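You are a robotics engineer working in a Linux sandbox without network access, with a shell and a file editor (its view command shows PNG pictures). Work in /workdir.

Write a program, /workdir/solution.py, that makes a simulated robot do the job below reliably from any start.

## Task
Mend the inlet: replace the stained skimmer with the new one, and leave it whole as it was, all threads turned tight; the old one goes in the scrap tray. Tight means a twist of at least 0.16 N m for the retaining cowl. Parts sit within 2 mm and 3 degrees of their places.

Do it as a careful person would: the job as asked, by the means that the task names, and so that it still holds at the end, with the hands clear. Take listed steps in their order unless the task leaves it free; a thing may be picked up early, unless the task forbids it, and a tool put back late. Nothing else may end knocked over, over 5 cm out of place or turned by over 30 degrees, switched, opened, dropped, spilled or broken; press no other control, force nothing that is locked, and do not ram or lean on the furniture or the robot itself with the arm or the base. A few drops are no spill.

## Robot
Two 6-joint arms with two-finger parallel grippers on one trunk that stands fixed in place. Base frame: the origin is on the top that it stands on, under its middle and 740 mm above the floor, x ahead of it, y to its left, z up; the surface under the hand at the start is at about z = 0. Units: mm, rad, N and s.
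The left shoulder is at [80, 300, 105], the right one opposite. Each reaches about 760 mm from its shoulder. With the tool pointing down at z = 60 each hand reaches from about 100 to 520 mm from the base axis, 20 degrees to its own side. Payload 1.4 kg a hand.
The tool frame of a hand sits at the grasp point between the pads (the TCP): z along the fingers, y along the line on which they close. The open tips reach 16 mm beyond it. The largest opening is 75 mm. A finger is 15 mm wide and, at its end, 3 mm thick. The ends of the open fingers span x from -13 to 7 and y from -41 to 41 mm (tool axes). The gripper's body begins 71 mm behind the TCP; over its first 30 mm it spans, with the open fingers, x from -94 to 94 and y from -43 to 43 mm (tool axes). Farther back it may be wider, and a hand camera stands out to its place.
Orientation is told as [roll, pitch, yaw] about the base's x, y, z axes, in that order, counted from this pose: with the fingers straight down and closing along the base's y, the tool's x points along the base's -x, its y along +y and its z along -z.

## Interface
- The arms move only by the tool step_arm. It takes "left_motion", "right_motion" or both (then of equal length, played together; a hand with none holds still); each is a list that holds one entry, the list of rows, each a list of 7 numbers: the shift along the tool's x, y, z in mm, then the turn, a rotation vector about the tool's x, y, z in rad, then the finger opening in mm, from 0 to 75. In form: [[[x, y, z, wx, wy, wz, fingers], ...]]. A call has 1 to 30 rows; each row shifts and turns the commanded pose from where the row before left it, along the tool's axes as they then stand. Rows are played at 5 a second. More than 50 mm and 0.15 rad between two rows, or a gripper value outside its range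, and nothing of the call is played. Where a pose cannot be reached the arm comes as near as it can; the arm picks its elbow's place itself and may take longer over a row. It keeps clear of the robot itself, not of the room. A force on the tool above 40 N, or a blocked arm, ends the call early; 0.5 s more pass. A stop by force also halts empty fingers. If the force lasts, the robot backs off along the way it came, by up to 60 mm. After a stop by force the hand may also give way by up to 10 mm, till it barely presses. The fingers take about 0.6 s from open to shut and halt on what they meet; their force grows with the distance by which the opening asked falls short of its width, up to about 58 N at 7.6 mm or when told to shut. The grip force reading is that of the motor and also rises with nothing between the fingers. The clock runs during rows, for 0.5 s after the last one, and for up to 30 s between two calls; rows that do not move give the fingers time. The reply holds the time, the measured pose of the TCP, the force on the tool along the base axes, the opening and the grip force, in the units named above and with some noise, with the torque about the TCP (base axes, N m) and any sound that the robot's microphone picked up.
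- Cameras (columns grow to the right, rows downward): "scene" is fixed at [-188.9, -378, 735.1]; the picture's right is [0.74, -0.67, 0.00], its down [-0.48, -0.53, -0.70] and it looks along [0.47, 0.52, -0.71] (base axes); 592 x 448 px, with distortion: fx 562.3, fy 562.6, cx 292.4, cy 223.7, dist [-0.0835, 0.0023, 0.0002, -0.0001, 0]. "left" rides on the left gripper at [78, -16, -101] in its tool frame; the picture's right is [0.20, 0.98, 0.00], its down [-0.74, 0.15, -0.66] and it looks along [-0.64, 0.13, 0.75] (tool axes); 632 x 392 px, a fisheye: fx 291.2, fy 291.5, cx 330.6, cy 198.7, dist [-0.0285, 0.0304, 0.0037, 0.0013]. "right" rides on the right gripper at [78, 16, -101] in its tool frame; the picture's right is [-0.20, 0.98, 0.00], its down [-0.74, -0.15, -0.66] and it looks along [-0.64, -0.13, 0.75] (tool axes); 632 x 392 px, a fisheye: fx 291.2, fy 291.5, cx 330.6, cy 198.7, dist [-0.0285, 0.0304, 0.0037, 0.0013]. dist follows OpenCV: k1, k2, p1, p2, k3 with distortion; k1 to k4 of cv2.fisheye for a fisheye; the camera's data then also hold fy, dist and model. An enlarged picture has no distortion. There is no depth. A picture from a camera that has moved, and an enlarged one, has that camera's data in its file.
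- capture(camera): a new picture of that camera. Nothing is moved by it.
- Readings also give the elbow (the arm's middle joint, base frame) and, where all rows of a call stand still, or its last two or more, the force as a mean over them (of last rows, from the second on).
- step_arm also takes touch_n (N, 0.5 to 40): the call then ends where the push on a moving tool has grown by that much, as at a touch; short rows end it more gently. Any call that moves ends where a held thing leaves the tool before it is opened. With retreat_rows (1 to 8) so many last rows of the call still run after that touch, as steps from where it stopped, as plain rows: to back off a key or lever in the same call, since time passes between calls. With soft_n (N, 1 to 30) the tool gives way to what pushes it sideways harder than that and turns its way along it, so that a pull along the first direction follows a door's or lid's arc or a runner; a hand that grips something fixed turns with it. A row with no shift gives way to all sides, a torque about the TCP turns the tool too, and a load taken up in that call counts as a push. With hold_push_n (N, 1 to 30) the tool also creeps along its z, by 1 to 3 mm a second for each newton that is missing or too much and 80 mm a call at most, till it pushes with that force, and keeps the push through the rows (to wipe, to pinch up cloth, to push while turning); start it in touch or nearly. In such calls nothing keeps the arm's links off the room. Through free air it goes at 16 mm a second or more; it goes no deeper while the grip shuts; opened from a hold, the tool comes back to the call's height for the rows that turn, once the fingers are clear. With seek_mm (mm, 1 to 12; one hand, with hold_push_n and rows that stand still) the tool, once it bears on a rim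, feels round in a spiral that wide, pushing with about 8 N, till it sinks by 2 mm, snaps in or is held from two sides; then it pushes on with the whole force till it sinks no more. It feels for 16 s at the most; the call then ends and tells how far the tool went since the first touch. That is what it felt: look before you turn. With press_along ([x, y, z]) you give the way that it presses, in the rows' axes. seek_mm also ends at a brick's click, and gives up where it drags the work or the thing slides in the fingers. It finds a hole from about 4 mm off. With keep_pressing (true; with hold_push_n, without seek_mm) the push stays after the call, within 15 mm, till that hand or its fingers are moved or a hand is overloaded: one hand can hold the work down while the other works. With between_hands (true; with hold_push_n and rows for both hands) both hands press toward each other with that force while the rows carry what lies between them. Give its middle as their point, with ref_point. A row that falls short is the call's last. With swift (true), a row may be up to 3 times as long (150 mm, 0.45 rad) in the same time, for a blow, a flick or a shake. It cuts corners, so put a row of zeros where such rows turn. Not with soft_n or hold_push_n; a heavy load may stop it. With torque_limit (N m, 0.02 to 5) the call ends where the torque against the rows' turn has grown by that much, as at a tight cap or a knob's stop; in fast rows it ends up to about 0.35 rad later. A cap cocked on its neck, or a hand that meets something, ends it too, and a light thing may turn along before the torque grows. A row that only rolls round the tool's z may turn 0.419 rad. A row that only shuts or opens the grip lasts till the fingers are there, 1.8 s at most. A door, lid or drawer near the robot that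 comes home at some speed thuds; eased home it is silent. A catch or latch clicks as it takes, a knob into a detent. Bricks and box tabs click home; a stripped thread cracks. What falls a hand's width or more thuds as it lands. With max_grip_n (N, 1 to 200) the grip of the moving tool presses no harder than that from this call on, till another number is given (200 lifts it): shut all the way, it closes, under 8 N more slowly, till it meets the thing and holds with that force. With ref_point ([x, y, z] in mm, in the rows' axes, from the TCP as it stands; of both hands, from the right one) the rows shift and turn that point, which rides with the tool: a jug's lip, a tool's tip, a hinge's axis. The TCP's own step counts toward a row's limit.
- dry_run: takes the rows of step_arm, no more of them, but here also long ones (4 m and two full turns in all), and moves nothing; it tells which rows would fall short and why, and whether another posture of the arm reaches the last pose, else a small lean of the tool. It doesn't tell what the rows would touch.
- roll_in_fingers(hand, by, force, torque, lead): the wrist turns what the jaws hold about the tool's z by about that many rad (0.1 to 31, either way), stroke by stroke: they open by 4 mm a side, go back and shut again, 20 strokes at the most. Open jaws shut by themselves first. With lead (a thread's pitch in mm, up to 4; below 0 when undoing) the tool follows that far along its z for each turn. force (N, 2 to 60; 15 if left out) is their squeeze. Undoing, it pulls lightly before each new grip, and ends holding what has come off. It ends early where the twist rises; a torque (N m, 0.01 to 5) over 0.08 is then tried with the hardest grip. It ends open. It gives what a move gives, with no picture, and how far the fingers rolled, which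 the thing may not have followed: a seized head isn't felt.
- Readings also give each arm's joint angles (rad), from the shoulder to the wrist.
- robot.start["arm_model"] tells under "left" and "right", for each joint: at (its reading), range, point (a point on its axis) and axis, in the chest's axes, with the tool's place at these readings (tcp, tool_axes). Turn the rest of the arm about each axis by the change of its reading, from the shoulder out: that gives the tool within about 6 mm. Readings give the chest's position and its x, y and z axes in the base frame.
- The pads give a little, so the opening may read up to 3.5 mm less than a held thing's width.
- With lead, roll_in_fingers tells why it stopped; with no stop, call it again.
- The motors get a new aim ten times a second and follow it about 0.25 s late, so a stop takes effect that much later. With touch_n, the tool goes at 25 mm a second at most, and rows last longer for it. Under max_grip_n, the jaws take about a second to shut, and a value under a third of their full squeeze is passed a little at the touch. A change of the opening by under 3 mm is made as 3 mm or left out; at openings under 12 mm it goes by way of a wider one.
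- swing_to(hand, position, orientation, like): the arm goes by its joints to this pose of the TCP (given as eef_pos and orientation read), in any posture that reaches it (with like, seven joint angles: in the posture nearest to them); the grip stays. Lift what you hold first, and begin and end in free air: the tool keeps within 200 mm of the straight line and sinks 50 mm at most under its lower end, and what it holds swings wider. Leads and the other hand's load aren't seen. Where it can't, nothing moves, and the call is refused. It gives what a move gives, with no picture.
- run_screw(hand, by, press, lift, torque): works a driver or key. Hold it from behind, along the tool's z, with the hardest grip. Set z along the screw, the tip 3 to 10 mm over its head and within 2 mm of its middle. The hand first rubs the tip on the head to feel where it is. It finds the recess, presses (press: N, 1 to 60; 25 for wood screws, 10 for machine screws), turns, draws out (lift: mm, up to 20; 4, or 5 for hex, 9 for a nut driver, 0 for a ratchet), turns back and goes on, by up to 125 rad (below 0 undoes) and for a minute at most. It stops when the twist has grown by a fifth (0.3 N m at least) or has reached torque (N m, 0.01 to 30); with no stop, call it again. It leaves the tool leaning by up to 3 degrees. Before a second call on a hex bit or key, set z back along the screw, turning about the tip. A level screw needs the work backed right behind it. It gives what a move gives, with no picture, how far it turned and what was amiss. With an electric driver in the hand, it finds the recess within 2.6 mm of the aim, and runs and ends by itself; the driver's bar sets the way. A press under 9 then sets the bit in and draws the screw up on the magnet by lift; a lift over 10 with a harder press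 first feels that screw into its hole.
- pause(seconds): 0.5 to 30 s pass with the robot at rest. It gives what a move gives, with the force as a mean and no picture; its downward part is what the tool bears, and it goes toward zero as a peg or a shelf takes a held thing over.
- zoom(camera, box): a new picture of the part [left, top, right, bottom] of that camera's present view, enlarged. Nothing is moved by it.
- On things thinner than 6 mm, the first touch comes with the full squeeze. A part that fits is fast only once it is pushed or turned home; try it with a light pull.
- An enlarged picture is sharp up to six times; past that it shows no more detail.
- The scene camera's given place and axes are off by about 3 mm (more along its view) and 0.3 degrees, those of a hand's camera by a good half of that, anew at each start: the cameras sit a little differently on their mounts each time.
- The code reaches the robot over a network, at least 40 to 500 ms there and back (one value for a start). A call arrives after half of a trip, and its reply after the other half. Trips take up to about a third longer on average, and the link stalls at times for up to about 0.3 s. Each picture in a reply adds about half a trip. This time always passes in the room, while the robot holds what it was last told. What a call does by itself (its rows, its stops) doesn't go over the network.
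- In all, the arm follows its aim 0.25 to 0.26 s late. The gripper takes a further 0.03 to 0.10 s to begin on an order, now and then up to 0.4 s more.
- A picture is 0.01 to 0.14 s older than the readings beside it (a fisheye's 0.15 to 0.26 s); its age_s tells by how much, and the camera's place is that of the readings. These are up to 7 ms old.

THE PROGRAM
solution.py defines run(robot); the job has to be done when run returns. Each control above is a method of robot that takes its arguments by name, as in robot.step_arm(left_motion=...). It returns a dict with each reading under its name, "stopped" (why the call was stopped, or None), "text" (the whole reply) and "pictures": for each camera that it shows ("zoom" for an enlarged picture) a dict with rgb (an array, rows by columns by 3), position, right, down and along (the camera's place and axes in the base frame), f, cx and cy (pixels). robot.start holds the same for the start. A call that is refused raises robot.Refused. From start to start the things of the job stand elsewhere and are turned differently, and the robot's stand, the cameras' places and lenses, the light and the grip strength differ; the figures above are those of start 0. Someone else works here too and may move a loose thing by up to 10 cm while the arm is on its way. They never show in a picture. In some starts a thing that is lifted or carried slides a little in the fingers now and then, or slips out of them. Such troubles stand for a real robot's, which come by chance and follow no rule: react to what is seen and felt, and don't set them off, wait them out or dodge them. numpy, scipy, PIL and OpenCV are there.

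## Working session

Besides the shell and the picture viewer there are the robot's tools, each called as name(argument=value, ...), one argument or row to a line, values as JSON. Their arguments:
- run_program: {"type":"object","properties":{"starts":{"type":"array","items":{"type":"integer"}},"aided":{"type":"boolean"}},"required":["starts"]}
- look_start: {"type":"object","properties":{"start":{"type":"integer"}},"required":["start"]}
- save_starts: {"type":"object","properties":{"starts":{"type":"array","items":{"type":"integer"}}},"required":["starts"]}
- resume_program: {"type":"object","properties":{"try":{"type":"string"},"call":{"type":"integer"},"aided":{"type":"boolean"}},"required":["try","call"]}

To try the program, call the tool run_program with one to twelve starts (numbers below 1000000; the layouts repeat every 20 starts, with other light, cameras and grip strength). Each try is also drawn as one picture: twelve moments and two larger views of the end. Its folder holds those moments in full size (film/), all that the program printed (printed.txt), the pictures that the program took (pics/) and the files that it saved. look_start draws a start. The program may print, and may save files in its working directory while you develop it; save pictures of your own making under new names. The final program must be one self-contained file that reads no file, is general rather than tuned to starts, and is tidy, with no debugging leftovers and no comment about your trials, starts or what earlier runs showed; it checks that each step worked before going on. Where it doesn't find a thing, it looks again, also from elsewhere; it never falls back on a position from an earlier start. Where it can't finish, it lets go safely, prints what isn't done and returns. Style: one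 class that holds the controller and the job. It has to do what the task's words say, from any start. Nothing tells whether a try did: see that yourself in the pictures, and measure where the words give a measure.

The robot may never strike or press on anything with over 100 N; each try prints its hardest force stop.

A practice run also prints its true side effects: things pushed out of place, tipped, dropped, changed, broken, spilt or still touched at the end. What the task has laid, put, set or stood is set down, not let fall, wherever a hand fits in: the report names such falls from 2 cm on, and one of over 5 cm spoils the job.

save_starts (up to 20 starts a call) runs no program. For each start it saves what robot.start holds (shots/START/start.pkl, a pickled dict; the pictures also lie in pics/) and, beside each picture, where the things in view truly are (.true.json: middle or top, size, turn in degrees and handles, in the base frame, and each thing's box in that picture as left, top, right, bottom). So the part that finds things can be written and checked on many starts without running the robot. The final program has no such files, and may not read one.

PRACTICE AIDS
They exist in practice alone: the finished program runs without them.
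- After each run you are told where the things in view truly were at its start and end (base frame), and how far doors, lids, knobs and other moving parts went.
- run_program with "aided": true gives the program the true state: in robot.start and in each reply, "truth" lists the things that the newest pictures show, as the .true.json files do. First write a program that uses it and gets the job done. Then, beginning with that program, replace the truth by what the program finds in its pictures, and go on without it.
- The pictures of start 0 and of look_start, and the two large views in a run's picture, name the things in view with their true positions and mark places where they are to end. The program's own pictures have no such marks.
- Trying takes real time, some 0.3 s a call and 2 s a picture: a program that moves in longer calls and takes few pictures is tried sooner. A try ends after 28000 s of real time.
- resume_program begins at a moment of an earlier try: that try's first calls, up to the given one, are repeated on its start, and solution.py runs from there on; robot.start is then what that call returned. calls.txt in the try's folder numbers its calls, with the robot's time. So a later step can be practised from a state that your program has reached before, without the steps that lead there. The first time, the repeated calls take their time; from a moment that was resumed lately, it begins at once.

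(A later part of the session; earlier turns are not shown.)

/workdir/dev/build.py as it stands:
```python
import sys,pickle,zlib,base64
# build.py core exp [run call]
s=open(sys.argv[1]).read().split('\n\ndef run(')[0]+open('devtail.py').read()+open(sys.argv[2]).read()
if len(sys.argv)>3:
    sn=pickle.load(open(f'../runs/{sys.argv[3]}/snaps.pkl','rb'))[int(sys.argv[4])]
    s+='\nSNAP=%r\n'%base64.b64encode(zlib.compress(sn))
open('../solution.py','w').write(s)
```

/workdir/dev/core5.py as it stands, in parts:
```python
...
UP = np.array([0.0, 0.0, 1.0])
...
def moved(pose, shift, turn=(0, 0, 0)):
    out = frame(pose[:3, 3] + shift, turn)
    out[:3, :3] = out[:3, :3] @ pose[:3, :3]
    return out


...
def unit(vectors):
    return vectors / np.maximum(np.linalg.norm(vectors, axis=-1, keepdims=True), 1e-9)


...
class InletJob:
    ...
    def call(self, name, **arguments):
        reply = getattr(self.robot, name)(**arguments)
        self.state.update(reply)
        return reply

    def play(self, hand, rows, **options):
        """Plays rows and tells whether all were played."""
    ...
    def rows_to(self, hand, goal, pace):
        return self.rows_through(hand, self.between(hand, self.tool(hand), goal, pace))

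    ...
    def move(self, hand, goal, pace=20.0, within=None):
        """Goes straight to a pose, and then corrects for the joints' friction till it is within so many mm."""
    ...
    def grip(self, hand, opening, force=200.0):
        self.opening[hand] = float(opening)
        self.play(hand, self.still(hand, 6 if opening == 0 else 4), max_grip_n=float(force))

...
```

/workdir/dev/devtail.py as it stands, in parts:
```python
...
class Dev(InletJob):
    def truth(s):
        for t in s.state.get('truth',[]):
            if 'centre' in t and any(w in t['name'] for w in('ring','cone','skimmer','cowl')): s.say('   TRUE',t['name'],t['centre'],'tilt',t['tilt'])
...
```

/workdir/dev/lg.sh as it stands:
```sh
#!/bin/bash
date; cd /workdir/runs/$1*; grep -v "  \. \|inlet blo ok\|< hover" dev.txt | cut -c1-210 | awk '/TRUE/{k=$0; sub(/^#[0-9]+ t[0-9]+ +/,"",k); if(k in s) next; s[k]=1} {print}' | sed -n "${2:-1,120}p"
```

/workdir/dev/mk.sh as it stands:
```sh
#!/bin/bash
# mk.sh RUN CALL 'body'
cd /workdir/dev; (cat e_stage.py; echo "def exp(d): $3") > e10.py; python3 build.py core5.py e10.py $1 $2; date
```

```bash
cd /workdir/dev; ./lg.sh 037 1,150 | grep -v "suspects\|scan \|  fit "
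```

```text
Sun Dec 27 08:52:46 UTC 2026
#169 t316 > recover
#169 t316 > seek
#169 t316 > take_up stained skimmer right [287. -81.  24.] yaw 98 slant -9
#173 t330 > lose stained skimmer
#175 t334 > unload stained skimmer
#177 t337 > free_places stained skimmer
#182 t360 > lose stained skimmer
#184 t364 > seek
#184 t364 > hover right [ 173.61 -111.3    16.9 ] -0.0
#190 t368   clues stained skimmer ['0.72 stai [177.0, -112.0, 4.0] t176 az-52', '0.71 stai [177.0, -111.0, 5.0] t176 az61', '0.67 stai [177.0, -112.0, 5.0] t173 az-75']
#190 t368 > hover right [ 176.68 -111.43   10.19] 1.3
#195 t375   tri stai [177.0, -112.0, 4.0] t176 az-52 | 0.71 stai [176.0, -110.0, 5.0] t177 az76 -> stai [176.0, -111.0, 6.0] t178 az-13
#196 t375   tri stai [177.0, -111.0, 5.0] t176 az61 | 0.71 stai [176.0, -110.0, 4.0] t176 az21 -> stai [176.0, -111.0, 6.0] t176 az41
#197 t375   tri stai [177.0, -112.0, 5.0] t173 az-75 | 0.72 stai [176.0, -110.0, 4.0] t177 az9 -> stai [176.0, -111.0, 6.0] t176 az-53
#197 t375   FOUND stained s stai [176.0, -111.0, 7.0] t178 az-13 loose
#197 t375    TRUE new skimmer [265.0, 184.0, 15.0] tilt 0
#197 t375    TRUE white spacer ring [145.0, -76.0, 7.0] tilt 0
#197 t375    TRUE sampling cone [145.0, -76.0, 20.0] tilt 0
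#197 t375    TRUE beige insulator ring [145.0, -76.0, 25.0] tilt 0
#197 t375    TRUE gas cone [145.0, -76.0, 42.0] tilt 0
#197 t375    TRUE retaining cowl [166.0, 12.0, 29.0] tilt 0
#197 t375    TRUE stained skimmer [175.0, -115.0, 2.0] tilt 180
#197 t375 > take_up stained skimmer right [ 179. -114.   19.] yaw 137 slant -26
#200 t383 > lose stained skimmer
#202 t387 > unload stained skimmer
#204 t391 > free_places stained skimmer
#210 t415 > lose stained skimmer
#214 t425 > seek
#214 t425 > hover right [ 172.86 -110.17   19.35] -0.0
#220 t428   clues stained skimmer ['0.70 stai [197.0, -108.0, 3.0] t178 az-64', '0.64 stai [196.0, -107.0, 4.0] t174 az84', '0.62 stai [197.0, -108.0, 3.0] t172 az-62']
#220 t428 > hover right [ 196.55 -107.4     9.91] 1.3
#225 t435   tri stai [197.0, -108.0, 3.0] t178 az-64 | 0.72 stai [196.0, -106.0, 4.0] t178 az79 -> stai [196.0, -107.0, 5.0] t179 az16
#226 t435   tri stai [196.0, -107.0, 4.0] t174 az84 | 0.73 stai [196.0, -106.0, 3.0] t176 az26 -> stai [196.0, -107.0, 5.0] t176 az62
#227 t435   tri stai [197.0, -108.0, 3.0] t172 az-62 | 0.72 stai [196.0, -107.0, 5.0] t177 az70 -> stai [196.0, -107.0, 5.0] t177 az-40
#227 t435   FOUND stained s stai [196.0, -107.0, 7.0] t179 az16 loose
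#227 t435    TRUE stained skimmer [195.0, -112.0, 2.0] tilt 180
#227 t435 > take_up stained skimmer right [ 194. -114.   18.] yaw 76 slant -43
#231 t444 > lose stained skimmer
#233 t448 > unload stained skimmer
#235 t452 > free_places stained skimmer
#239 t470 > lose stained skimmer
#243 t480 > seek
#243 t480 > hover right [ 188.39 -126.19   20.93] -0.0
#249 t483   clues stained skimmer ['0.74 stai [181.0, -135.0, 9.0] t150 az12', '0.73 stai [181.0, -134.0, 9.0] t153 az17', '0.68 stai [180.0, -134.0, 10.0] t154 az24']
#249 t483 > hover right [ 177.97 -135.36   14.25] 1.3
#254 t490   tri stai [181.0, -135.0, 9.0] t150 az12 | 0.71 stai [181.0, -133.0, 9.0] t150 az13 -> stai [181.0, -134.0, 11.0] t150 az12
#255 t490   tri stai [181.0, -134.0, 9.0] t153 az17 | 0.69 stai [181.0, -133.0, 10.0] t147 az12 -> stai [181.0, -134.0, 11.0] t150 az14
#256 t490   tri stai [180.0, -134.0, 10.0] t154 az24 | 0.69 stai [181.0, -133.0, 10.0] t148 az14 -> stai [181.0, -134.0, 11.0] t151 az19
#256 t490   FOUND stained s stai [181.0, -134.0, 12.0] t150 az12 loose
#256 t490    TRUE stained skimmer [181.0, -138.0, 10.0] tilt 146
#256 t490 > take_up stained skimmer left [ 187. -133.   22.] yaw -168 slant -34
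#261 t506 > lose stained skimmer
#264 t510 > unload stained skimmer
#266 t513 > free_places stained skimmer
#267 t528   NOTE ['left hand out of reach, approached as far as the arm can: row 19 (row 19: the arm would meet the other arm; sh', 'the left forearm leant on something, up to 6 N']
#268 t529   NOTE ['left hand out of reach, approached as far as the arm can: row 1 (row 1: the arm would meet the other arm; shor']
#269 t530   NOTE ['left hand out of reach, approached as far as the arm can: row 1 (row 1: the arm would meet the other arm; shor']
#269 t530 !! unload RuntimeError('the left hand does not get to [ 213. -139.   59.]')
#269 t530 !! recover RuntimeError('the left hand does not get to [ 213. -139.   59.]')
#269 t530 > recover
#269 t530 > unload stained skimmer
#271 t531 > free_places stained skimmer
#275 t551 > lose stained skimmer
#279 t560 > seek
#279 t560 > hover right [ 191.79 -126.41   20.24] -0.0
#287 t571   clues stained skimmer ['0.71 stai [157.0, -138.0, 4.0] t172 az-85', '0.70 stai [158.0, -137.0, 3.0] t177 az21', '0.65 stai [156.0, -138.0, 6.0] t171 az-125']
#287 t571 > hover right [ 157.19 -136.78   10.22] 1.3
#292 t578   tri stai [157.0, -138.0, 4.0] t172 az-85 | 0.73 stai [158.0, -136.0, 5.0] t178 az27 -> stai [157.0, -137.0, 6.0] t176 az-69
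#293 t578   tri stai [158.0, -137.0, 3.0] t177 az21 | 0.73 stai [158.0, -136.0, 4.0] t176 az26 -> stai [157.0, -137.0, 5.0] t177 az24
#294 t578   tri stai [156.0, -138.0, 6.0] t171 az-125 | 0.73 stai [158.0, -136.0, 5.0] t178 az36 -> stai [157.0, -137.0, 7.0] t176 az-119
#294 t578   FOUND stained s stai [157.0, -137.0, 7.0] t176 az-69 loose
#294 t578    TRUE stained skimmer [155.0, -140.0, 2.0] tilt 180
#294 t578 > take_up stained skimmer right [ 160. -144.   18.] yaw -69 slant 43
#298 t593 > lose stained skimmer
#300 t596 > lose stained skimmer
#300 t596 !! SLIP RuntimeError('the stained skimmer slipped out of the fingers')
#300 t596 !! recover RuntimeError('the stained skimmer slipped out of the fingers')
#300 t596 > recover
#300 t596 > seek
#300 t596 > hover right [ 157.15 -137.15   13.24] -0.0
#306 t602   clues stained skimmer ['0.70 stai [223.0, -124.0, 7.0] t178 az167', '0.67 stai [224.0, -124.0, 5.0] t177 az-78', '0.43 stai [224.0, -124.0, 9.0] t1 az-104']
#306 t602 > hover right [ 223.31 -123.74   13.26] 1.3
#311 t610   tri stai [223.0, -124.0, 7.0] t178 az167 | 0.71 stai [223.0, -122.0, 4.0] t177 az76 -> stai [223.0, -123.0, 7.0] t179 az108
#312 t610   tri stai [224.0, -124.0, 5.0] t177 az-78 | 0.72 stai [223.0, -122.0, 3.0] t177 az77 -> stai [223.0, -123.0, 6.0] t179 az20
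#313 t610   tri stai [224.0, -124.0, 9.0] t1 az-104 | 0.33 stai [223.0, -122.0, 8.0] t6 az-62 -> stai [223.0, -123.0, 10.0] t3 az-70
#313 t610   FOUND stained s stai [223.0, -123.0, 7.0] t179 az108 loose
#313 t610    TRUE stained skimmer [222.0, -128.0, 2.0] tilt 180
#313 t610 > take_up stained skimmer right [ 221. -131.   18.] yaw 78 slant -43
#316 t619 > lose stained skimmer
#318 t623 > unload stained skimmer
#320 t625 > free_places stained skimmer
#325 t648 > lose stained skimmer
#327 t654   NOTE ['the right forearm leant on something, up to 4 N']
#328 t655   NOTE ["right hand out of reach, approached as far as the arm can: row 1 (row 1: the arm can't take that pose from thi"]
#329 t658 > seek
#329 t658 > hover right [ 207.16 -140.63   21.31] -0.0
#335 t661   clues stained skimmer ['0.72 stai [193.0, -144.0, 3.0] t179 az-40', '0.71 stai [193.0, -144.0, 4.0] t178 az62', '0.69 stai [193.0, -145.0, 3.0] t171 az-61']
#335 t661 > hover right [ 192.96 -144.38    9.9 ] 1.3
#340 t668   tri stai [193.0, -144.0, 3.0] t179 az-40 | 0.71 stai [193.0, -143.0, 4.0] t178 az89 -> stai [193.0, -144.0, 5.0] t179 az53
#341 t668   tri stai [193.0, -144.0, 4.0] t178 az62 | 0.70 stai [193.0, -143.0, 5.0] t177 az62 -> stai [193.0, -144.0, 6.0] t177 az62
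#342 t668   tri stai [193.0, -145.0, 3.0] t171 az-61 | 0.71 stai [193.0, -143.0, 4.0] t177 az16 -> stai [193.0, -144.0, 5.0] t175 az-47
#342 t668   FOUND stained s stai [193.0, -144.0, 7.0] t179 az53 loose
#342 t668    TRUE stained skimmer [190.0, -148.0, 2.0] tilt 180
#342 t668 > take_up stained skimmer right [ 196. -151.   18.] yaw 113 slant -43
#345 t678 > lose stained skimmer
#347 t681 > unload stained skimmer
#349 t683 > free_places stained skimmer
#354 t705 > lose stained skimmer
#357 t712   NOTE ["right hand out of reach, approached as far as the arm can: row 1 (row 1: the arm can't take that pose from thi"]
#358 t715 > seek
#358 t715 > hover right [205.92 -82.06  20.17] -0.0
#364 t719   clues stained skimmer ['0.74 stai [192.0, -73.0, 6.0] t179 az-89', '0.74 stai [192.0, -73.0, 6.0] t179 az-64', '0.72 stai [193.0, -73.0, 5.0] t176 az64']
#364 t719 > hover right [192.27 -72.95  12.11] 1.3
#369 t728   tri stai [192.0, -73.0, 6.0] t179 az-89 | 0.69 stai [191.0, -71.0, 4.0] t176 az109 -> stai [192.0, -72.0, 7.0] t178 az112
#370 t728   tri stai [192.0, -73.0, 6.0] t179 az-64 | 0.70 stai [192.0, -71.0, 4.0] t176 az33 -> stai [192.0, -72.0, 7.0] t178 az24
#371 t728   tri stai [193.0, -73.0, 5.0] t176 az64 | 0.70 stai [192.0, -71.0, 4.0] t175 az30 -> stai [192.0, -72.0, 6.0] t176 az44
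#371 t728   FOUND stained s stai [192.0, -72.0, 7.0] t178 az24 loose
#371 t728    TRUE stained skimmer [191.0, -77.0, 2.0] tilt 180
#371 t728 > take_up stained skimmer right [196. -75.  19.] yaw -36 slant 26
#374 t739 > lose stained skimmer
#376 t743 > unload stained skimmer
#378 t747 > free_places stained skimmer
```

View /workdir/runs/037_start40/film.png

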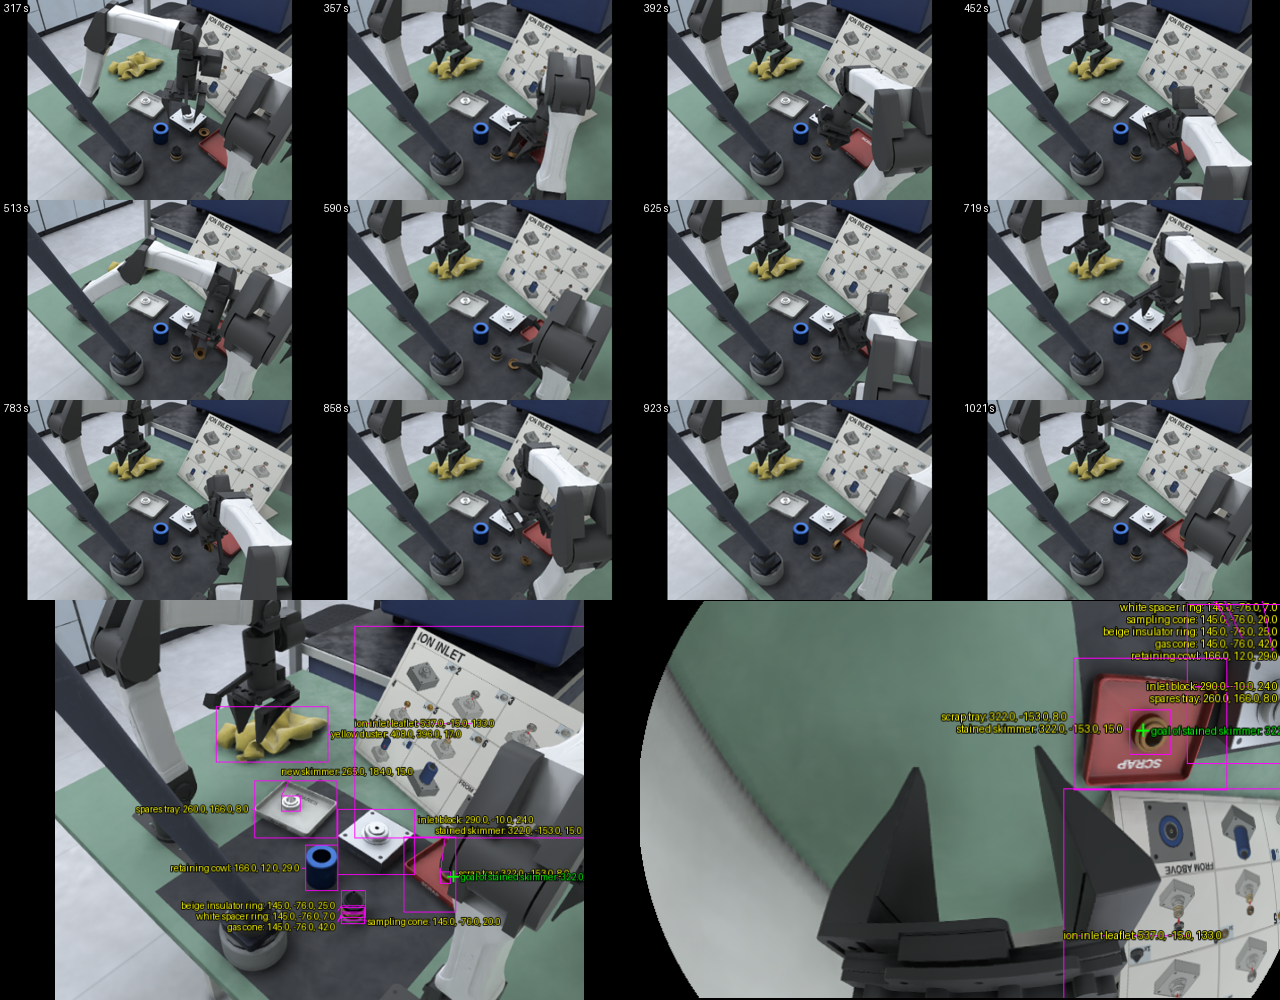

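```bash
cd /workdir/dev; awk '{n=substr($1,2)+0} (n>=197&&n<=214)||(n>=227&&n<=243)||(n>=371)' ../runs/037_start40/dev.txt | grep -v "suspects\|scan \|  fit \|  tri \|clues\|TRUE new\|TRUE wh\|TRUE sam\|TRUE bei\|TRUE gas\|TRUE ret\|hover" | cut -c1-190 | head -150
```

```text
#197 t375   FOUND stained s stai [176.0, -111.0, 7.0] t178 az-13 loose
#197 t375    TRUE stained skimmer [175.0, -115.0, 2.0] tilt 180
#197 t375 > take_up stained skimmer right [ 179. -114.   19.] yaw 137 slant -26
#198 t380   . 10 rows  r [ 180.4 -114.9   89.8] [ -0.  -25.8 136.9] F [0.3, 0.4, -0.3] -0.02 w 53.5 0.1 q1.24
#199 t382   . 4 rows  r [ 179.4 -114.8   59. ] [ -0.  -25.8 136.9] F [-0.7, 0.6, -0.2] -0.03 w 53.5 0.0 q1.11
#200 t383   . 5 rows touch_n=13.6 r [ 178.6 -113.4   34.5] [  0.1 -25.8 136.4] F [0.1, 0.4, 1.2] 0.01 w 53.5 0.1 q1.00
#200 t383 > lose stained skimmer
#201 t385   . 7 rows touch_n=13.6 r [ 179.  -114.7   19.4] [  0.2 -25.8 136.3] F [0.5, 0.0, 1.1] -0.03 w 53.5 0.1 q0.93
#202 t387   . 6 rows max_grip=200 r [ 178.8 -112.9   20. ] [ -0.1 -26.4 136.6] F [0.1, -0.5, 6.1] 0.03 w 36.8 57.9 q0.93
#202 t387 > unload stained skimmer
#203 t391   . 17 rows touch_n=13.6 r [ 178.4 -112.    78.5] [  0.1 -26.1 136.6] F [0.9, -0.3, -1.2] -0.01 w 36.8 58.2 q1.19
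#204 t391 > free_places stained skimmer
#205 t400   . 2 rows touch_n=13.6 r [ 178.3 -112.4   83.8] [  0.  -26.1 136.5] F [-1.3, 0.4, -1.5] -0.01 w 36.8 57.6 q1.21
#206 t406   . 23 rows  r [ 179.4 -113.8   85.9] [-0.  33.7 -8.5] F [0.8, -0.2, -0.5] 0.02 w 36.8 58.1 q1.45
#207 t407   . 6 rows touch_n=13.6 r [ 178.1 -112.3   58.4] [-0.3 34.2 -9.1] F [0.1, 0.1, -1.1] -0.03 w 36.8 57.8 q1.35
#208 t412   . 21 rows touch_n=5 r [ 176.7 -110.    27.1] [ 0.  34.9 -9.5] F [0.0, -0.1, -0.3] 0.01 w 36.8 58.1 q1.23
#209 t413   . 6 rows touch_n=5 r [ 176.6 -110.4   27.1] [ 0.3 35.1 -9.2] F [0.3, 0.4, -1.2] 0.0 w 36.8 58.3 q1.23
#210 t415   . 6 rows hold_pus=5 r [ 175.9 -110.1   26.6] [ 0.4 35.3 -9.1] F [0.9, 0.1, 4.9] -0.01 w 36.8 58.0 q1.23
#210 t415 > lose stained skimmer
#211 t416   . 6 rows max_grip=8 r [ 175.7 -110.5   26.6] [ 0.1 35.3 -9. ] F [-0.1, -1.7, 6.3] -0.07 w 37.4 8.8 q1.23
#212 t421   . 19 rows hold_pus=5 r [ 199.9 -113.2   27.8] [ 0.7 36.  -8.7] F [-1.6, -0.2, 3.6] 0.02 w 37.4 9.9 q1.29
#213 t422   . 4 rows max_grip=200 r [ 200.8 -113.    27.1] [ 0.8 35.9 -8.7] F [-0.6, 0.3, 3.4] 0.02 w 54.4 0.0 q1.29
#214 t425   . 8 rows touch_n=13.6 r [ 204.  -112.7   71.5] [ 0.5 34.9 -8.9] F [-0.3, -0.6, 0.2] -0.02 w 54.4 0.0 q1.45
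#214 t425 > seek
#227 t435   FOUND stained s stai [196.0, -107.0, 7.0] t179 az16 loose
#227 t435    TRUE stained skimmer [195.0, -112.0, 2.0] tilt 180
#227 t435 > take_up stained skimmer right [ 194. -114.   18.] yaw 76 slant -43
#228 t440   . 7 rows  r [ 193.2 -114.4   90.2] [  0.2 -42.8  75.6] F [0.1, -0.1, 0.6] 0.01 w 54.0 0.1 q0.67
#229 t442   . 4 rows  r [ 194.7 -115.4   59. ] [ -0.1 -42.9  76.2] F [-0.3, 0.4, 0.7] -0.01 w 54.0 0.0 q0.53
#230 t443   . 5 rows touch_n=13.6 r [ 193.9 -112.7   33.2] [  0.  -43.   76.3] F [-0.3, -0.7, 0.7] 0.01 w 54.0 0.0 q0.39
#231 t444   . 2 rows touch_n=13.6 r [ 194.5 -113.6   33.3] [  0.1 -43.1  75.7] F [0.6, -0.6, 0.7] -0.04 w 54.0 0.1 q0.39
#231 t444 > lose stained skimmer
#232 t446   . 7 rows touch_n=13.6 r [ 193.7 -113.8   17.3] [  0.1 -43.1  75.8] F [-0.4, -0.7, 0.2] 0.01 w 54.0 0.0 q0.31
#233 t448   . 6 rows max_grip=200 r [ 194.2 -111.3   18.9] [ -0.1 -43.6  76. ] F [0.2, -0.2, 1.6] 0.05 w 37.3 57.8 q0.30
#233 t448 > unload stained skimmer
#234 t452   . 14 rows touch_n=13.6 r [ 192.9 -114.6   65.1] [  0.  -42.9  75.7] F [0.7, 1.1, -1.2] 0.01 w 37.3 58.0 q0.56
#235 t452 > free_places stained skimmer
#236 t463   . 16 rows  r [ 198.8 -127.    57.6] [ 0.5 33.6  2.7] F [-0.1, -0.7, -0.6] 0.04 w 37.3 58.1 q1.43
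#237 t467   . 21 rows touch_n=5 r [ 193.3 -124.6   29.5] [ 0.  35.3  2.1] F [0.3, 0.4, -1.6] -0.02 w 37.3 58.1 q1.34
#238 t468   . 7 rows touch_n=5 r [ 193.5 -124.9   29.5] [ 0.1 35.3  2. ] F [0.8, 0.0, -1.0] -0.01 w 37.3 57.3 q1.34
#239 t470   . 6 rows hold_pus=5 r [ 191.3 -125.6   28.6] [-0.  36.1  1.7] F [0.9, 0.6, 3.1] 0.01 w 37.3 58.3 q1.34
#239 t470 > lose stained skimmer
#240 t472   . 6 rows max_grip=8 r [ 191.1 -125.4   28.7] [-0.1 36.2  1.7] F [0.0, -0.9, 3.6] -0.01 w 37.9 9.9 q1.34
#241 t476   . 15 rows hold_pus=5 r [ 211.6 -124.2   28.7] [ 0.3 36.4  2.3] F [-1.0, 0.7, 3.6] 0.04 w 37.9 9.7 q1.39
#242 t477   . 4 rows max_grip=200 r [ 212.  -124.1   28.4] [ 0.2 36.3  2.1] F [-1.4, -0.4, 4.5] 0.02 w 53.9 0.0 q1.39
#243 t480   . 8 rows touch_n=13.6 r [ 214.8 -123.7   70.9] [ 2.9 30.3  3.6] F [1.0, 0.2, -0.2] 0.0 w 53.9 0.2 q1.46
#243 t480 > seek
#371 t728   FOUND stained s stai [192.0, -72.0, 7.0] t178 az24 loose
#371 t728    TRUE stained skimmer [191.0, -77.0, 2.0] tilt 180
#371 t728 > take_up stained skimmer right [196. -75.  19.] yaw -36 slant 26
#372 t736   . 17 rows  r [195.7 -75.4  89.4] [  0.1  25.5 -35.1] F [0.6, 0.7, -0.7] -0.01 w 54.0 0.1 q1.23
#373 t737   . 4 rows  r [195.5 -75.2  59.9] [  0.1  25.8 -35.8] F [0.0, 0.5, -0.1] -0.02 w 54.0 0.1 q1.11
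#374 t739   . 5 rows touch_n=13.6 r [195.4 -75.3  33.4] [  0.1  25.8 -35.9] F [0.9, 0.1, 0.6] 0.0 w 54.0 0.0 q1.00
#374 t739 > lose stained skimmer
#375 t741   . 6 rows touch_n=13.6 r [194.9 -75.1  18.4] [  0.   25.8 -35.8] F [-0.4, -0.6, 1.0] -0.02 w 54.0 0.0 q0.94
#376 t743   . 6 rows max_grip=200 r [194.3 -75.4  18.2] [ -0.4  25.8 -36.1] F [-0.4, 0.5, -0.6] 0.0 w 11.8 57.8 q0.94
#376 t743 > unload stained skimmer
#377 t747   . 20 rows touch_n=13.6 r [196.5 -75.1  89.2] [ -0.2  25.7 -36. ] F [-1.0, 0.1, -0.4] 0.01 w 11.8 58.5 q1.23
#378 t747 > free_places stained skimmer
#379 t762   . 20 rows  r [ 203.1 -135.7   57.6] [  0.1 -29.6  59. ] F [0.0, -0.1, -1.7] -0.04 w 11.8 58.0 q0.68
#379 t762   NOTE ["right hand out of reach, approached as far as the arm can: row 16 (row 16: the arm would meet the robot's body"]
#380 t762   . 5 rows  r [ 203.1 -135.7   57.6] [  0.1 -29.6  59. ] F [0.8, 0.0, -0.4] -0.01 w 11.8 57.9 q0.68
#380 t762   NOTE ["right hand out of reach, approached as far as the arm can: row 1 (row 1: the arm would meet the robot's body; "]
#381 t763   . 5 rows  r [ 203.1 -135.7   57.6] [  0.1 -29.6  59. ] F [0.4, -0.4, -0.4] 0.01 w 11.8 58.4 q0.68
#381 t763   NOTE ["right hand out of reach, approached as far as the arm can: row 1 (row 1: the arm would meet the robot's body; "]
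#381 t763 !! unload RuntimeError('the right hand does not get to [ 206. -150.   56.]')
#381 t763 !! recover RuntimeError('the right hand does not get to [ 206. -150.   56.]')
#381 t763 > recover
#381 t763 > unload stained skimmer
#382 t765   . 4 rows touch_n=13.6 r [ 203.3 -135.5   66.8] [  0.1 -29.9  59. ] F [0.2, 0.7, -0.9] 0.04 w 11.8 58.2 q0.72
#383 t765 > free_places stained skimmer
#384 t780   . 6 rows  r [ 201.5 -136.7   64.2] [  0.3 -30.6  60.8] F [-0.7, 0.2, 0.4] -0.01 w 11.8 57.9 q0.71
#384 t780   NOTE ["right hand out of reach, approached as far as the arm can: row 1 (row 1: the arm would meet the robot's body; "]
#385 t781   . 5 rows  r [ 201.5 -136.8   64.2] [  0.3 -30.6  60.8] F [0.1, 0.3, 0.3] 0.0 w 11.8 58.3 q0.71
#385 t781   NOTE ["right hand out of reach, approached as far as the arm can: row 1 (row 1: the arm would meet the robot's body; "]
#386 t782   . 5 rows  r [ 201.5 -136.8   64.2] [  0.3 -30.6  60.8] F [0.4, 0.7, -0.1] 0.03 w 11.8 58.0 q0.71
#386 t782   NOTE ["right hand out of reach, approached as far as the arm can: row 1 (row 1: the arm would meet the robot's body; "]
#386 t782 !! unload RuntimeError('the right hand does not get to [ 187. -136.   56.]')
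#386 t782 !! recover RuntimeError('the right hand does not get to [ 187. -136.   56.]')
#386 t782 > recover
#386 t782 > unload stained skimmer
#387 t783   . 4 rows touch_n=13.6 r [ 201.7 -135.1   74.5] [  0.3 -30.7  61. ] F [-0.1, 0.1, -0.3] -0.01 w 11.8 58.1 q0.75
#388 t783 > free_places stained skimmer
#389 t797   . 5 rows  r [ 199.3 -135.1   70.7] [  0.2 -32.   64.5] F [0.3, -0.3, -1.2] 0.0 w 11.8 58.3 q0.73
#389 t797   NOTE ["right hand out of reach, approached as far as the arm can: row 1 (row 1: the arm would meet the robot's body; "]
#390 t798   . 5 rows  r [ 199.3 -135.2   70.7] [  0.2 -32.   64.5] F [0.1, -0.4, 0.4] -0.03 w 11.8 57.7 q0.73
#390 t798   NOTE ["right hand out of reach, approached as far as the arm can: row 1 (row 1: the arm would meet the robot's body; "]
#391 t799   . 5 rows  r [ 199.3 -135.2   70.7] [  0.2 -31.9  64.5] F [0.6, 0.6, -0.2] -0.02 w 11.8 58.3 q0.73
#391 t799   NOTE ["right hand out of reach, approached as far as the arm can: row 1 (row 1: the arm would meet the robot's body; "]
#391 t799 !! unload RuntimeError('the right hand does not get to [ 187. -136.   56.]')
#391 t799 !! recover RuntimeError('the right hand does not get to [ 187. -136.   56.]')
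#391 t799 > recover
#391 t799 > unload stained skimmer
#392 t800   . 4 rows touch_n=13.6 r [ 199.9 -136.6   80.2] [  0.1 -32.1  64.5] F [0.2, 0.0, -1.1] 0.01 w 11.8 57.9 q0.77
#393 t800 > free_places stained skimmer
#394 t812   . 5 rows  r [ 197.8 -136.4   76.6] [  0.4 -33.6  67.6] F [0.5, 1.0, 0.3] -0.02 w 11.8 57.7 q0.75
#394 t812   NOTE ["right hand out of reach, approached as far as the arm can: row 1 (row 1: the arm would meet the robot's body; "]
#395 t813   . 4 rows  r [ 197.8 -136.5   76.5] [  0.4 -33.6  67.6] F [0.3, 0.5, 0.6] 0.0 w 11.8 58.2 q0.75
#395 t813   NOTE ["right hand out of reach, approached as far as the arm can: row 1 (row 1: the arm would meet the robot's body; "]
#396 t814   . 4 rows  r [ 197.8 -136.5   76.5] [  0.4 -33.6  67.6] F [0.2, 0.7, 0.1] -0.04 w 11.8 58.1 q0.75
#396 t814   NOTE ["right hand out of reach, approached as far as the arm can: row 1 (row 1: the arm would meet the robot's body; "]
#396 t814 !! unload RuntimeError('the right hand does not get to [ 187. -136.   56.]')
#396 t814 !! recover RuntimeError('the right hand does not get to [ 187. -136.   56.]')
#396 t814 > recover
#396 t814 > unload stained skimmer
#397 t815   . 4 rows touch_n=13.6 r [ 197.  -135.1   85.1] [  0.4 -33.9  67.8] F [-0.2, 0.0, -1.1] -0.01 w 11.8 57.5 q0.78
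#398 t815 > free_places stained skimmer
#399 t826   . 5 rows  r [ 196.6 -124.9   57.5] [ -0.1 -42.5  87.5] F [1.5, 0.3, 0.0] 0.01 w 11.8 57.8 q0.65
#400 t831   . 21 rows touch_n=5 r [ 197.1 -124.6   19.5] [ -0.2 -43.2  87.9] F [0.0, -0.6, 0.2] -0.01 w 11.8 58.0 q0.45
#401 t832   . 2 rows touch_n=5 r [ 196.9 -123.3   19.7] [ -0.1 -43.5  87.8] F [0.1, 0.5, 0.2] 0.04 w 11.8 58.0 q0.45
#402 t834   . 6 rows hold_pus=5 r [ 198.5 -121.1   19.3] [ -0.5 -44.1  88.2] F [-1.3, -1.5, 8.6] -0.02 w 11.8 57.9 q0.42
#402 t834 > lose stained skimmer
#403 t836   . 6 rows max_grip=8 r [ 198.5 -120.9   19.6] [ -0.7 -44.2  88.3] F [0.2, -0.2, 3.2] 0.02 w 12.4 10.0 q0.42
#404 t840   . 17 rows hold_pus=5 r [ 202.4 -139.1   19.3] [ -2.2 -46.2  90.4] F [-0.4, 2.2, 4.0] -0.01 w 12.4 10.1 q0.49
#405 t842   . 4 rows max_grip=200 r [ 198.1 -145.6   14.5] [ -0.6 -44.5  88.6] F [0.8, 0.8, 2.2] -0.02 w 54.2 0.0 q0.52
#406 t844   . 8 rows touch_n=13.6 r [ 197.5 -148.8   61.6] [ -0.1 -43.3  87.9] F [0.0, -0.1, -1.0] 0.02 w 54.2 0.0 q0.79
#406 t844 > seek
#407 t846   . 4 rows  r [ 197.4 -147.7   90.5] [ -0.3 -43.5  88.2] F [-0.6, -0.8, -1.2] 0.02 w 75.0 0.1 q0.91
#408 t850   . 14 rows  r [ 199.  -118.1  135.6] [ 0.3 -0.8  2.6] F [-0.8, 0.1, -1.0] 0.0 w 75.0 0.0 q1.38
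#413 t858   . 10 rows  r [ 192.6 -158.   134.5] [-0.5 -2.1 67. ] F [-0.1, 0.6, -0.3] -0.03 w 75.0 0.0 q1.37
#419 t858   FOUND stained s stai [189.0, -157.0, 13.0] t146 az156 loose
#419 t858    TRUE stained skimmer [184.0, -160.0, 10.0] tilt 146
#419 t858 > take_up stained skimmer right [ 187. -156.   24.] yaw 156 slant 9
#420 t864   . 14 rows  r [ 186.5 -156.4   90. ] [  0.1   8.4 156.5] F [1.2, 1.7, 0.6] -0.01 w 54.0 0.1 q1.25
#421 t865   . 4 rows  r [ 186.6 -156.7   63.8] [ -0.    8.9 156.5] F [0.0, 0.4, 0.4] 0.01 w 54.0 0.0 q1.14
#422 t867   . 5 rows touch_n=13.6 r [ 188.2 -154.9   38.8] [  0.    8.8 156.4] F [-0.1, -0.3, 1.4] 0.01 w 54.0 0.2 q1.02
#423 t868   . 2 rows touch_n=13.6 r [ 188.  -156.4   38.1] [  0.    8.5 156.4] F [-0.6, 0.4, 0.3] 0.0 w 54.0 0.1 q1.02
#423 t868 > lose stained skimmer
#424 t870   . 6 rows touch_n=13.6 r [ 185.5 -156.7   24.6] [ -0.    8.5 156.5] F [-0.1, -0.3, 0.6] -0.03 w 54.0 0.0 q0.95
#425 t871   . 2 rows touch_n=13.6 r [ 186.8 -157.3   24.8] [ -0.    8.5 156.5] F [-0.3, 0.8, 0.7] 0.0 w 54.0 0.1 q0.95
#426 t872   . 2 rows touch_n=13.6 r [ 186.8 -155.9   23.3] [ -0.    8.5 156.5] F [0.0, -0.6, -1.0] 0.01 w 54.0 0.0 q0.95
#427 t874   . 6 rows max_grip=200 r [ 187.1 -156.    23.1] [  0.1   8.5 156.4] F [-0.2, -0.2, -0.3] 0.0 w 36.2 58.1 q0.95
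#427 t874 > unload stained skimmer
#428 t876   . 8 rows touch_n=13.6 r [ 187.8 -155.7   48.8] [  0.1   8.5 156.5] F [0.2, -0.1, -0.3] 0.0 w 36.2 58.0 q1.07
#429 t876 > free_places stained skimmer
#430 t888   . 13 rows  r [214.9 -99.9  56.9] [  0.1 -42.7  87.4] F [0.0, 0.1, -1.4] -0.02 w 36.2 57.7 q0.55
#431 t893   . 21 rows touch_n=5 r [216.4 -96.7  26.1] [ -0.4 -43.4  87.9] F [-0.5, -0.9, -0.5] -0.01 w 36.2 58.0 q0.36
#432 t894   . 5 rows touch_n=5 r [217.4 -95.7  26.1] [ -0.6 -43.8  87.9] F [0.1, 0.2, -0.9] 0.02 w 36.2 57.9 q0.35
#433 t896   . 6 rows hold_pus=5 r [218.4 -92.7  25.1] [ -0.8 -44.8  88.4] F [-0.5, -0.3, 5.9] 0.0 w 36.2 58.1 q0.32
#433 t896 > lose stained skimmer
#434 t897   . 6 rows max_grip=8 r [217.8 -91.5  25.3] [ -1.1 -44.7  88.5] F [0.3, 0.1, 4.1] -0.02 w 37.0 9.9 q0.31
#435 t901   . 14 rows hold_pus=5 r [ 220.4 -105.1   24.1] [ -2.4 -46.4  90. ] F [0.2, 1.4, 4.3] -0.03 w 37.0 9.5 q0.34
#436 t902   . 4 rows max_grip=200 r [ 215.1 -114.5   17. ] [ -0.2 -43.9  87.6] F [-0.7, 0.6, 0.9] 0.0 w 54.0 0.1 q0.38
#437 t905   . 8 rows touch_n=13.6 r [ 214.5 -115.4   65.4] [ -0.  -43.4  87.4] F [0.2, 0.1, -0.3] 0.02 w 54.0 0.0 q0.64
#437 t905 > seek
#438 t907   . 4 rows  r [ 214.5 -115.8   89.9] [  0.1 -43.3  87.4] F [-0.1, 1.0, -0.6] 0.0 w 75.0 0.0 q0.75
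#439 t910   . 14 rows  r [219.7 -92.1 134.4] [ 0.4 -0.9  2.7] F [-0.1, -0.2, -0.6] -0.03 w 75.0 0.1 q1.38
#444 t918   . 11 rows  r [ 217.9 -104.4  136.3] [-0.2 -0.9 70.6] F [0.4, -0.2, -0.7] 0.0 w 75.0 0.0 q1.38
#448 t918   FOUND stained s stai [219.0, -97.0, 19.0] t90 az88 loose
#448 t918    TRUE stained skimmer [218.0, -98.0, 19.0] tilt 90
```

```bash
cd /workdir/dev; cat >> e_stage.py <<'E'
def drag(d,hand,N,P,length,pace=1.5):
    tool=d.tool(hand); way=unit(tool[:3,0]*[-1,-1,0])
    def T():
        d.call('capture',camera=hand); d.truth()
    T(); d.grip(hand,0,N); press=dict(hold_push_n=P,press_along=[*map(float,-tool[2,:3])])
    for k in range(3):
        d.play(hand,d.rows_to(hand,moved(d.tool(hand),way*length/3),pace),**press); T()
    d.grip(hand,54.); d.move(hand,moved(d.tool(hand),50*UP),8.); T()
E
./mk.sh 037_start40 239 'drag(d,"right",5.,10.,24.)'; grep -n "^23[89] \|^240 " ../runs/037_start40/calls.txt
```

```text
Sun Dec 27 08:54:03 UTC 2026
238:238 468.4 s step_arm
239:239 470.2 s step_arm
240:240 472.0 s step_arm
```

resume_program(
  try="037_start40",
  call=239,
  aided=true,
)

```text
start 40: the program ran to its end; ended at 482 s after 11 calls; force stops 0; side effects: none; picture: runs/038_start40/film.png
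truly, at the start (base frame, mm): new skimmer middle [265.0, 184.0, 15.0], turned -12.0 degrees; gas cone middle [290.0, -10.0, 95.0], turned -90.0 degrees; retaining cowl middle [290.0, -10.0, 64.0], turned -90.0 degrees; scrap tray top [274.0, -166.0, 4.0], turned -98.0 degrees; yellow duster middle [408.0, 396.0, 17.0], its own corners [[301.0, 466.0, 1.0], [304.0, 364.0, 1.0], [497.0, 387.0, 1.0], [448.0, 505.0, 1.0]], 33% lying open; scrap tray middle [274.0, -166.0, 8.0], turned -98.0 degrees; spares tray middle [260.0, 166.0, 8.0], turned -81.0 degrees; ion inlet leaflet middle [533.0, -14.0, 133.0], turned -107.0 degrees; inlet block middle [290.0, -10.0, 24.0], turned -90.0 degrees
truly, at the end (base frame, mm): new skimmer middle [265.0, 184.0, 15.0], turned -12.0 degrees; white spacer ring middle [145.0, -76.0, 7.0], turned -88.0 degrees; sampling cone middle [145.0, -76.0, 20.0], turned -88.0 degrees; beige insulator ring middle [145.0, -76.0, 25.0], turned -88.0 degrees; gas cone middle [145.0, -76.0, 42.0], turned -88.0 degrees; retaining cowl middle [166.0, 12.0, 29.0], turned -36.0 degrees; stained skimmer middle [176.0, -141.0, 10.0], turned -173.0 degrees; scrap tray top [313.0, -150.0, 4.0], turned -99.0 degrees; scrap tray middle [313.0, -150.0, 8.0], turned -99.0 degrees; inlet block middle [290.0, -10.0, 24.0], turned -90.0 degrees; spares tray middle [260.0, 166.0, 8.0], turned -81.0 degrees; yellow duster middle [408.0, 396.0, 17.0], its own corners [[301.0, 466.0, 1.0], [304.0, 364.0, 1.0], [497.0, 387.0, 1.0], [448.0, 505.0, 1.0]], 33% lying open; ion inlet leaflet middle [533.0, -14.0, 133.0], turned -107.0 degrees
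```

```bash
cd /workdir/dev; grep "  \. \|TRUE stai\|NOTE" ../runs/038*/dev.txt | cut -c1-190
```

```text
#240 t470    TRUE stained skimmer [185.0, -131.0, 18.0] tilt 100
#241 t472   . 6 rows max_grip=5 r [ 190.8 -125.3   29. ] [-0.1 36.2  1.7] F [-0.4, -0.5, 2.7] -0.02 w 38.2 6.4 q1.35
#242 t474   . 6 rows hold_pus=10 r [ 194.3 -126.8   30.8] [-0.2 37.4  2.1] F [-1.6, -1.4, 6.9] 0.03 w 38.2 6.5 q1.38
#243 t474    TRUE stained skimmer [186.0, -132.0, 21.0] tilt 99
#244 t476   . 6 rows hold_pus=10 r [ 199.9 -126.6   31.4] [ 0.3 38.2  2.7] F [-2.4, -1.0, 9.6] 0.02 w 38.2 6.7 q1.40
#245 t476    TRUE stained skimmer [192.0, -132.0, 22.0] tilt 98
#246 t478   . 6 rows hold_pus=10 r [ 208.1 -125.1   30.9] [ 0.5 38.1  2.7] F [-3.1, -0.7, 9.4] 0.06 w 38.2 7.3 q1.41
#247 t478    TRUE stained skimmer [200.0, -131.0, 22.0] tilt 98
#248 t479   . 4 rows max_grip=200 r [ 208.8 -125.4   30.7] [ 0.3 37.9  2.2] F [-0.8, -0.5, 12.1] -0.05 w 54.1 0.0 q1.41
#249 t482   . 8 rows touch_n=13.6 r [ 215.2 -124.5   67.1] [ 3.4 29.1  3.8] F [-0.2, 0.7, 0.0] 0.01 w 54.1 0.1 q1.42
#250 t482    TRUE stained skimmer [176.0, -141.0, 10.0] tilt 146
```

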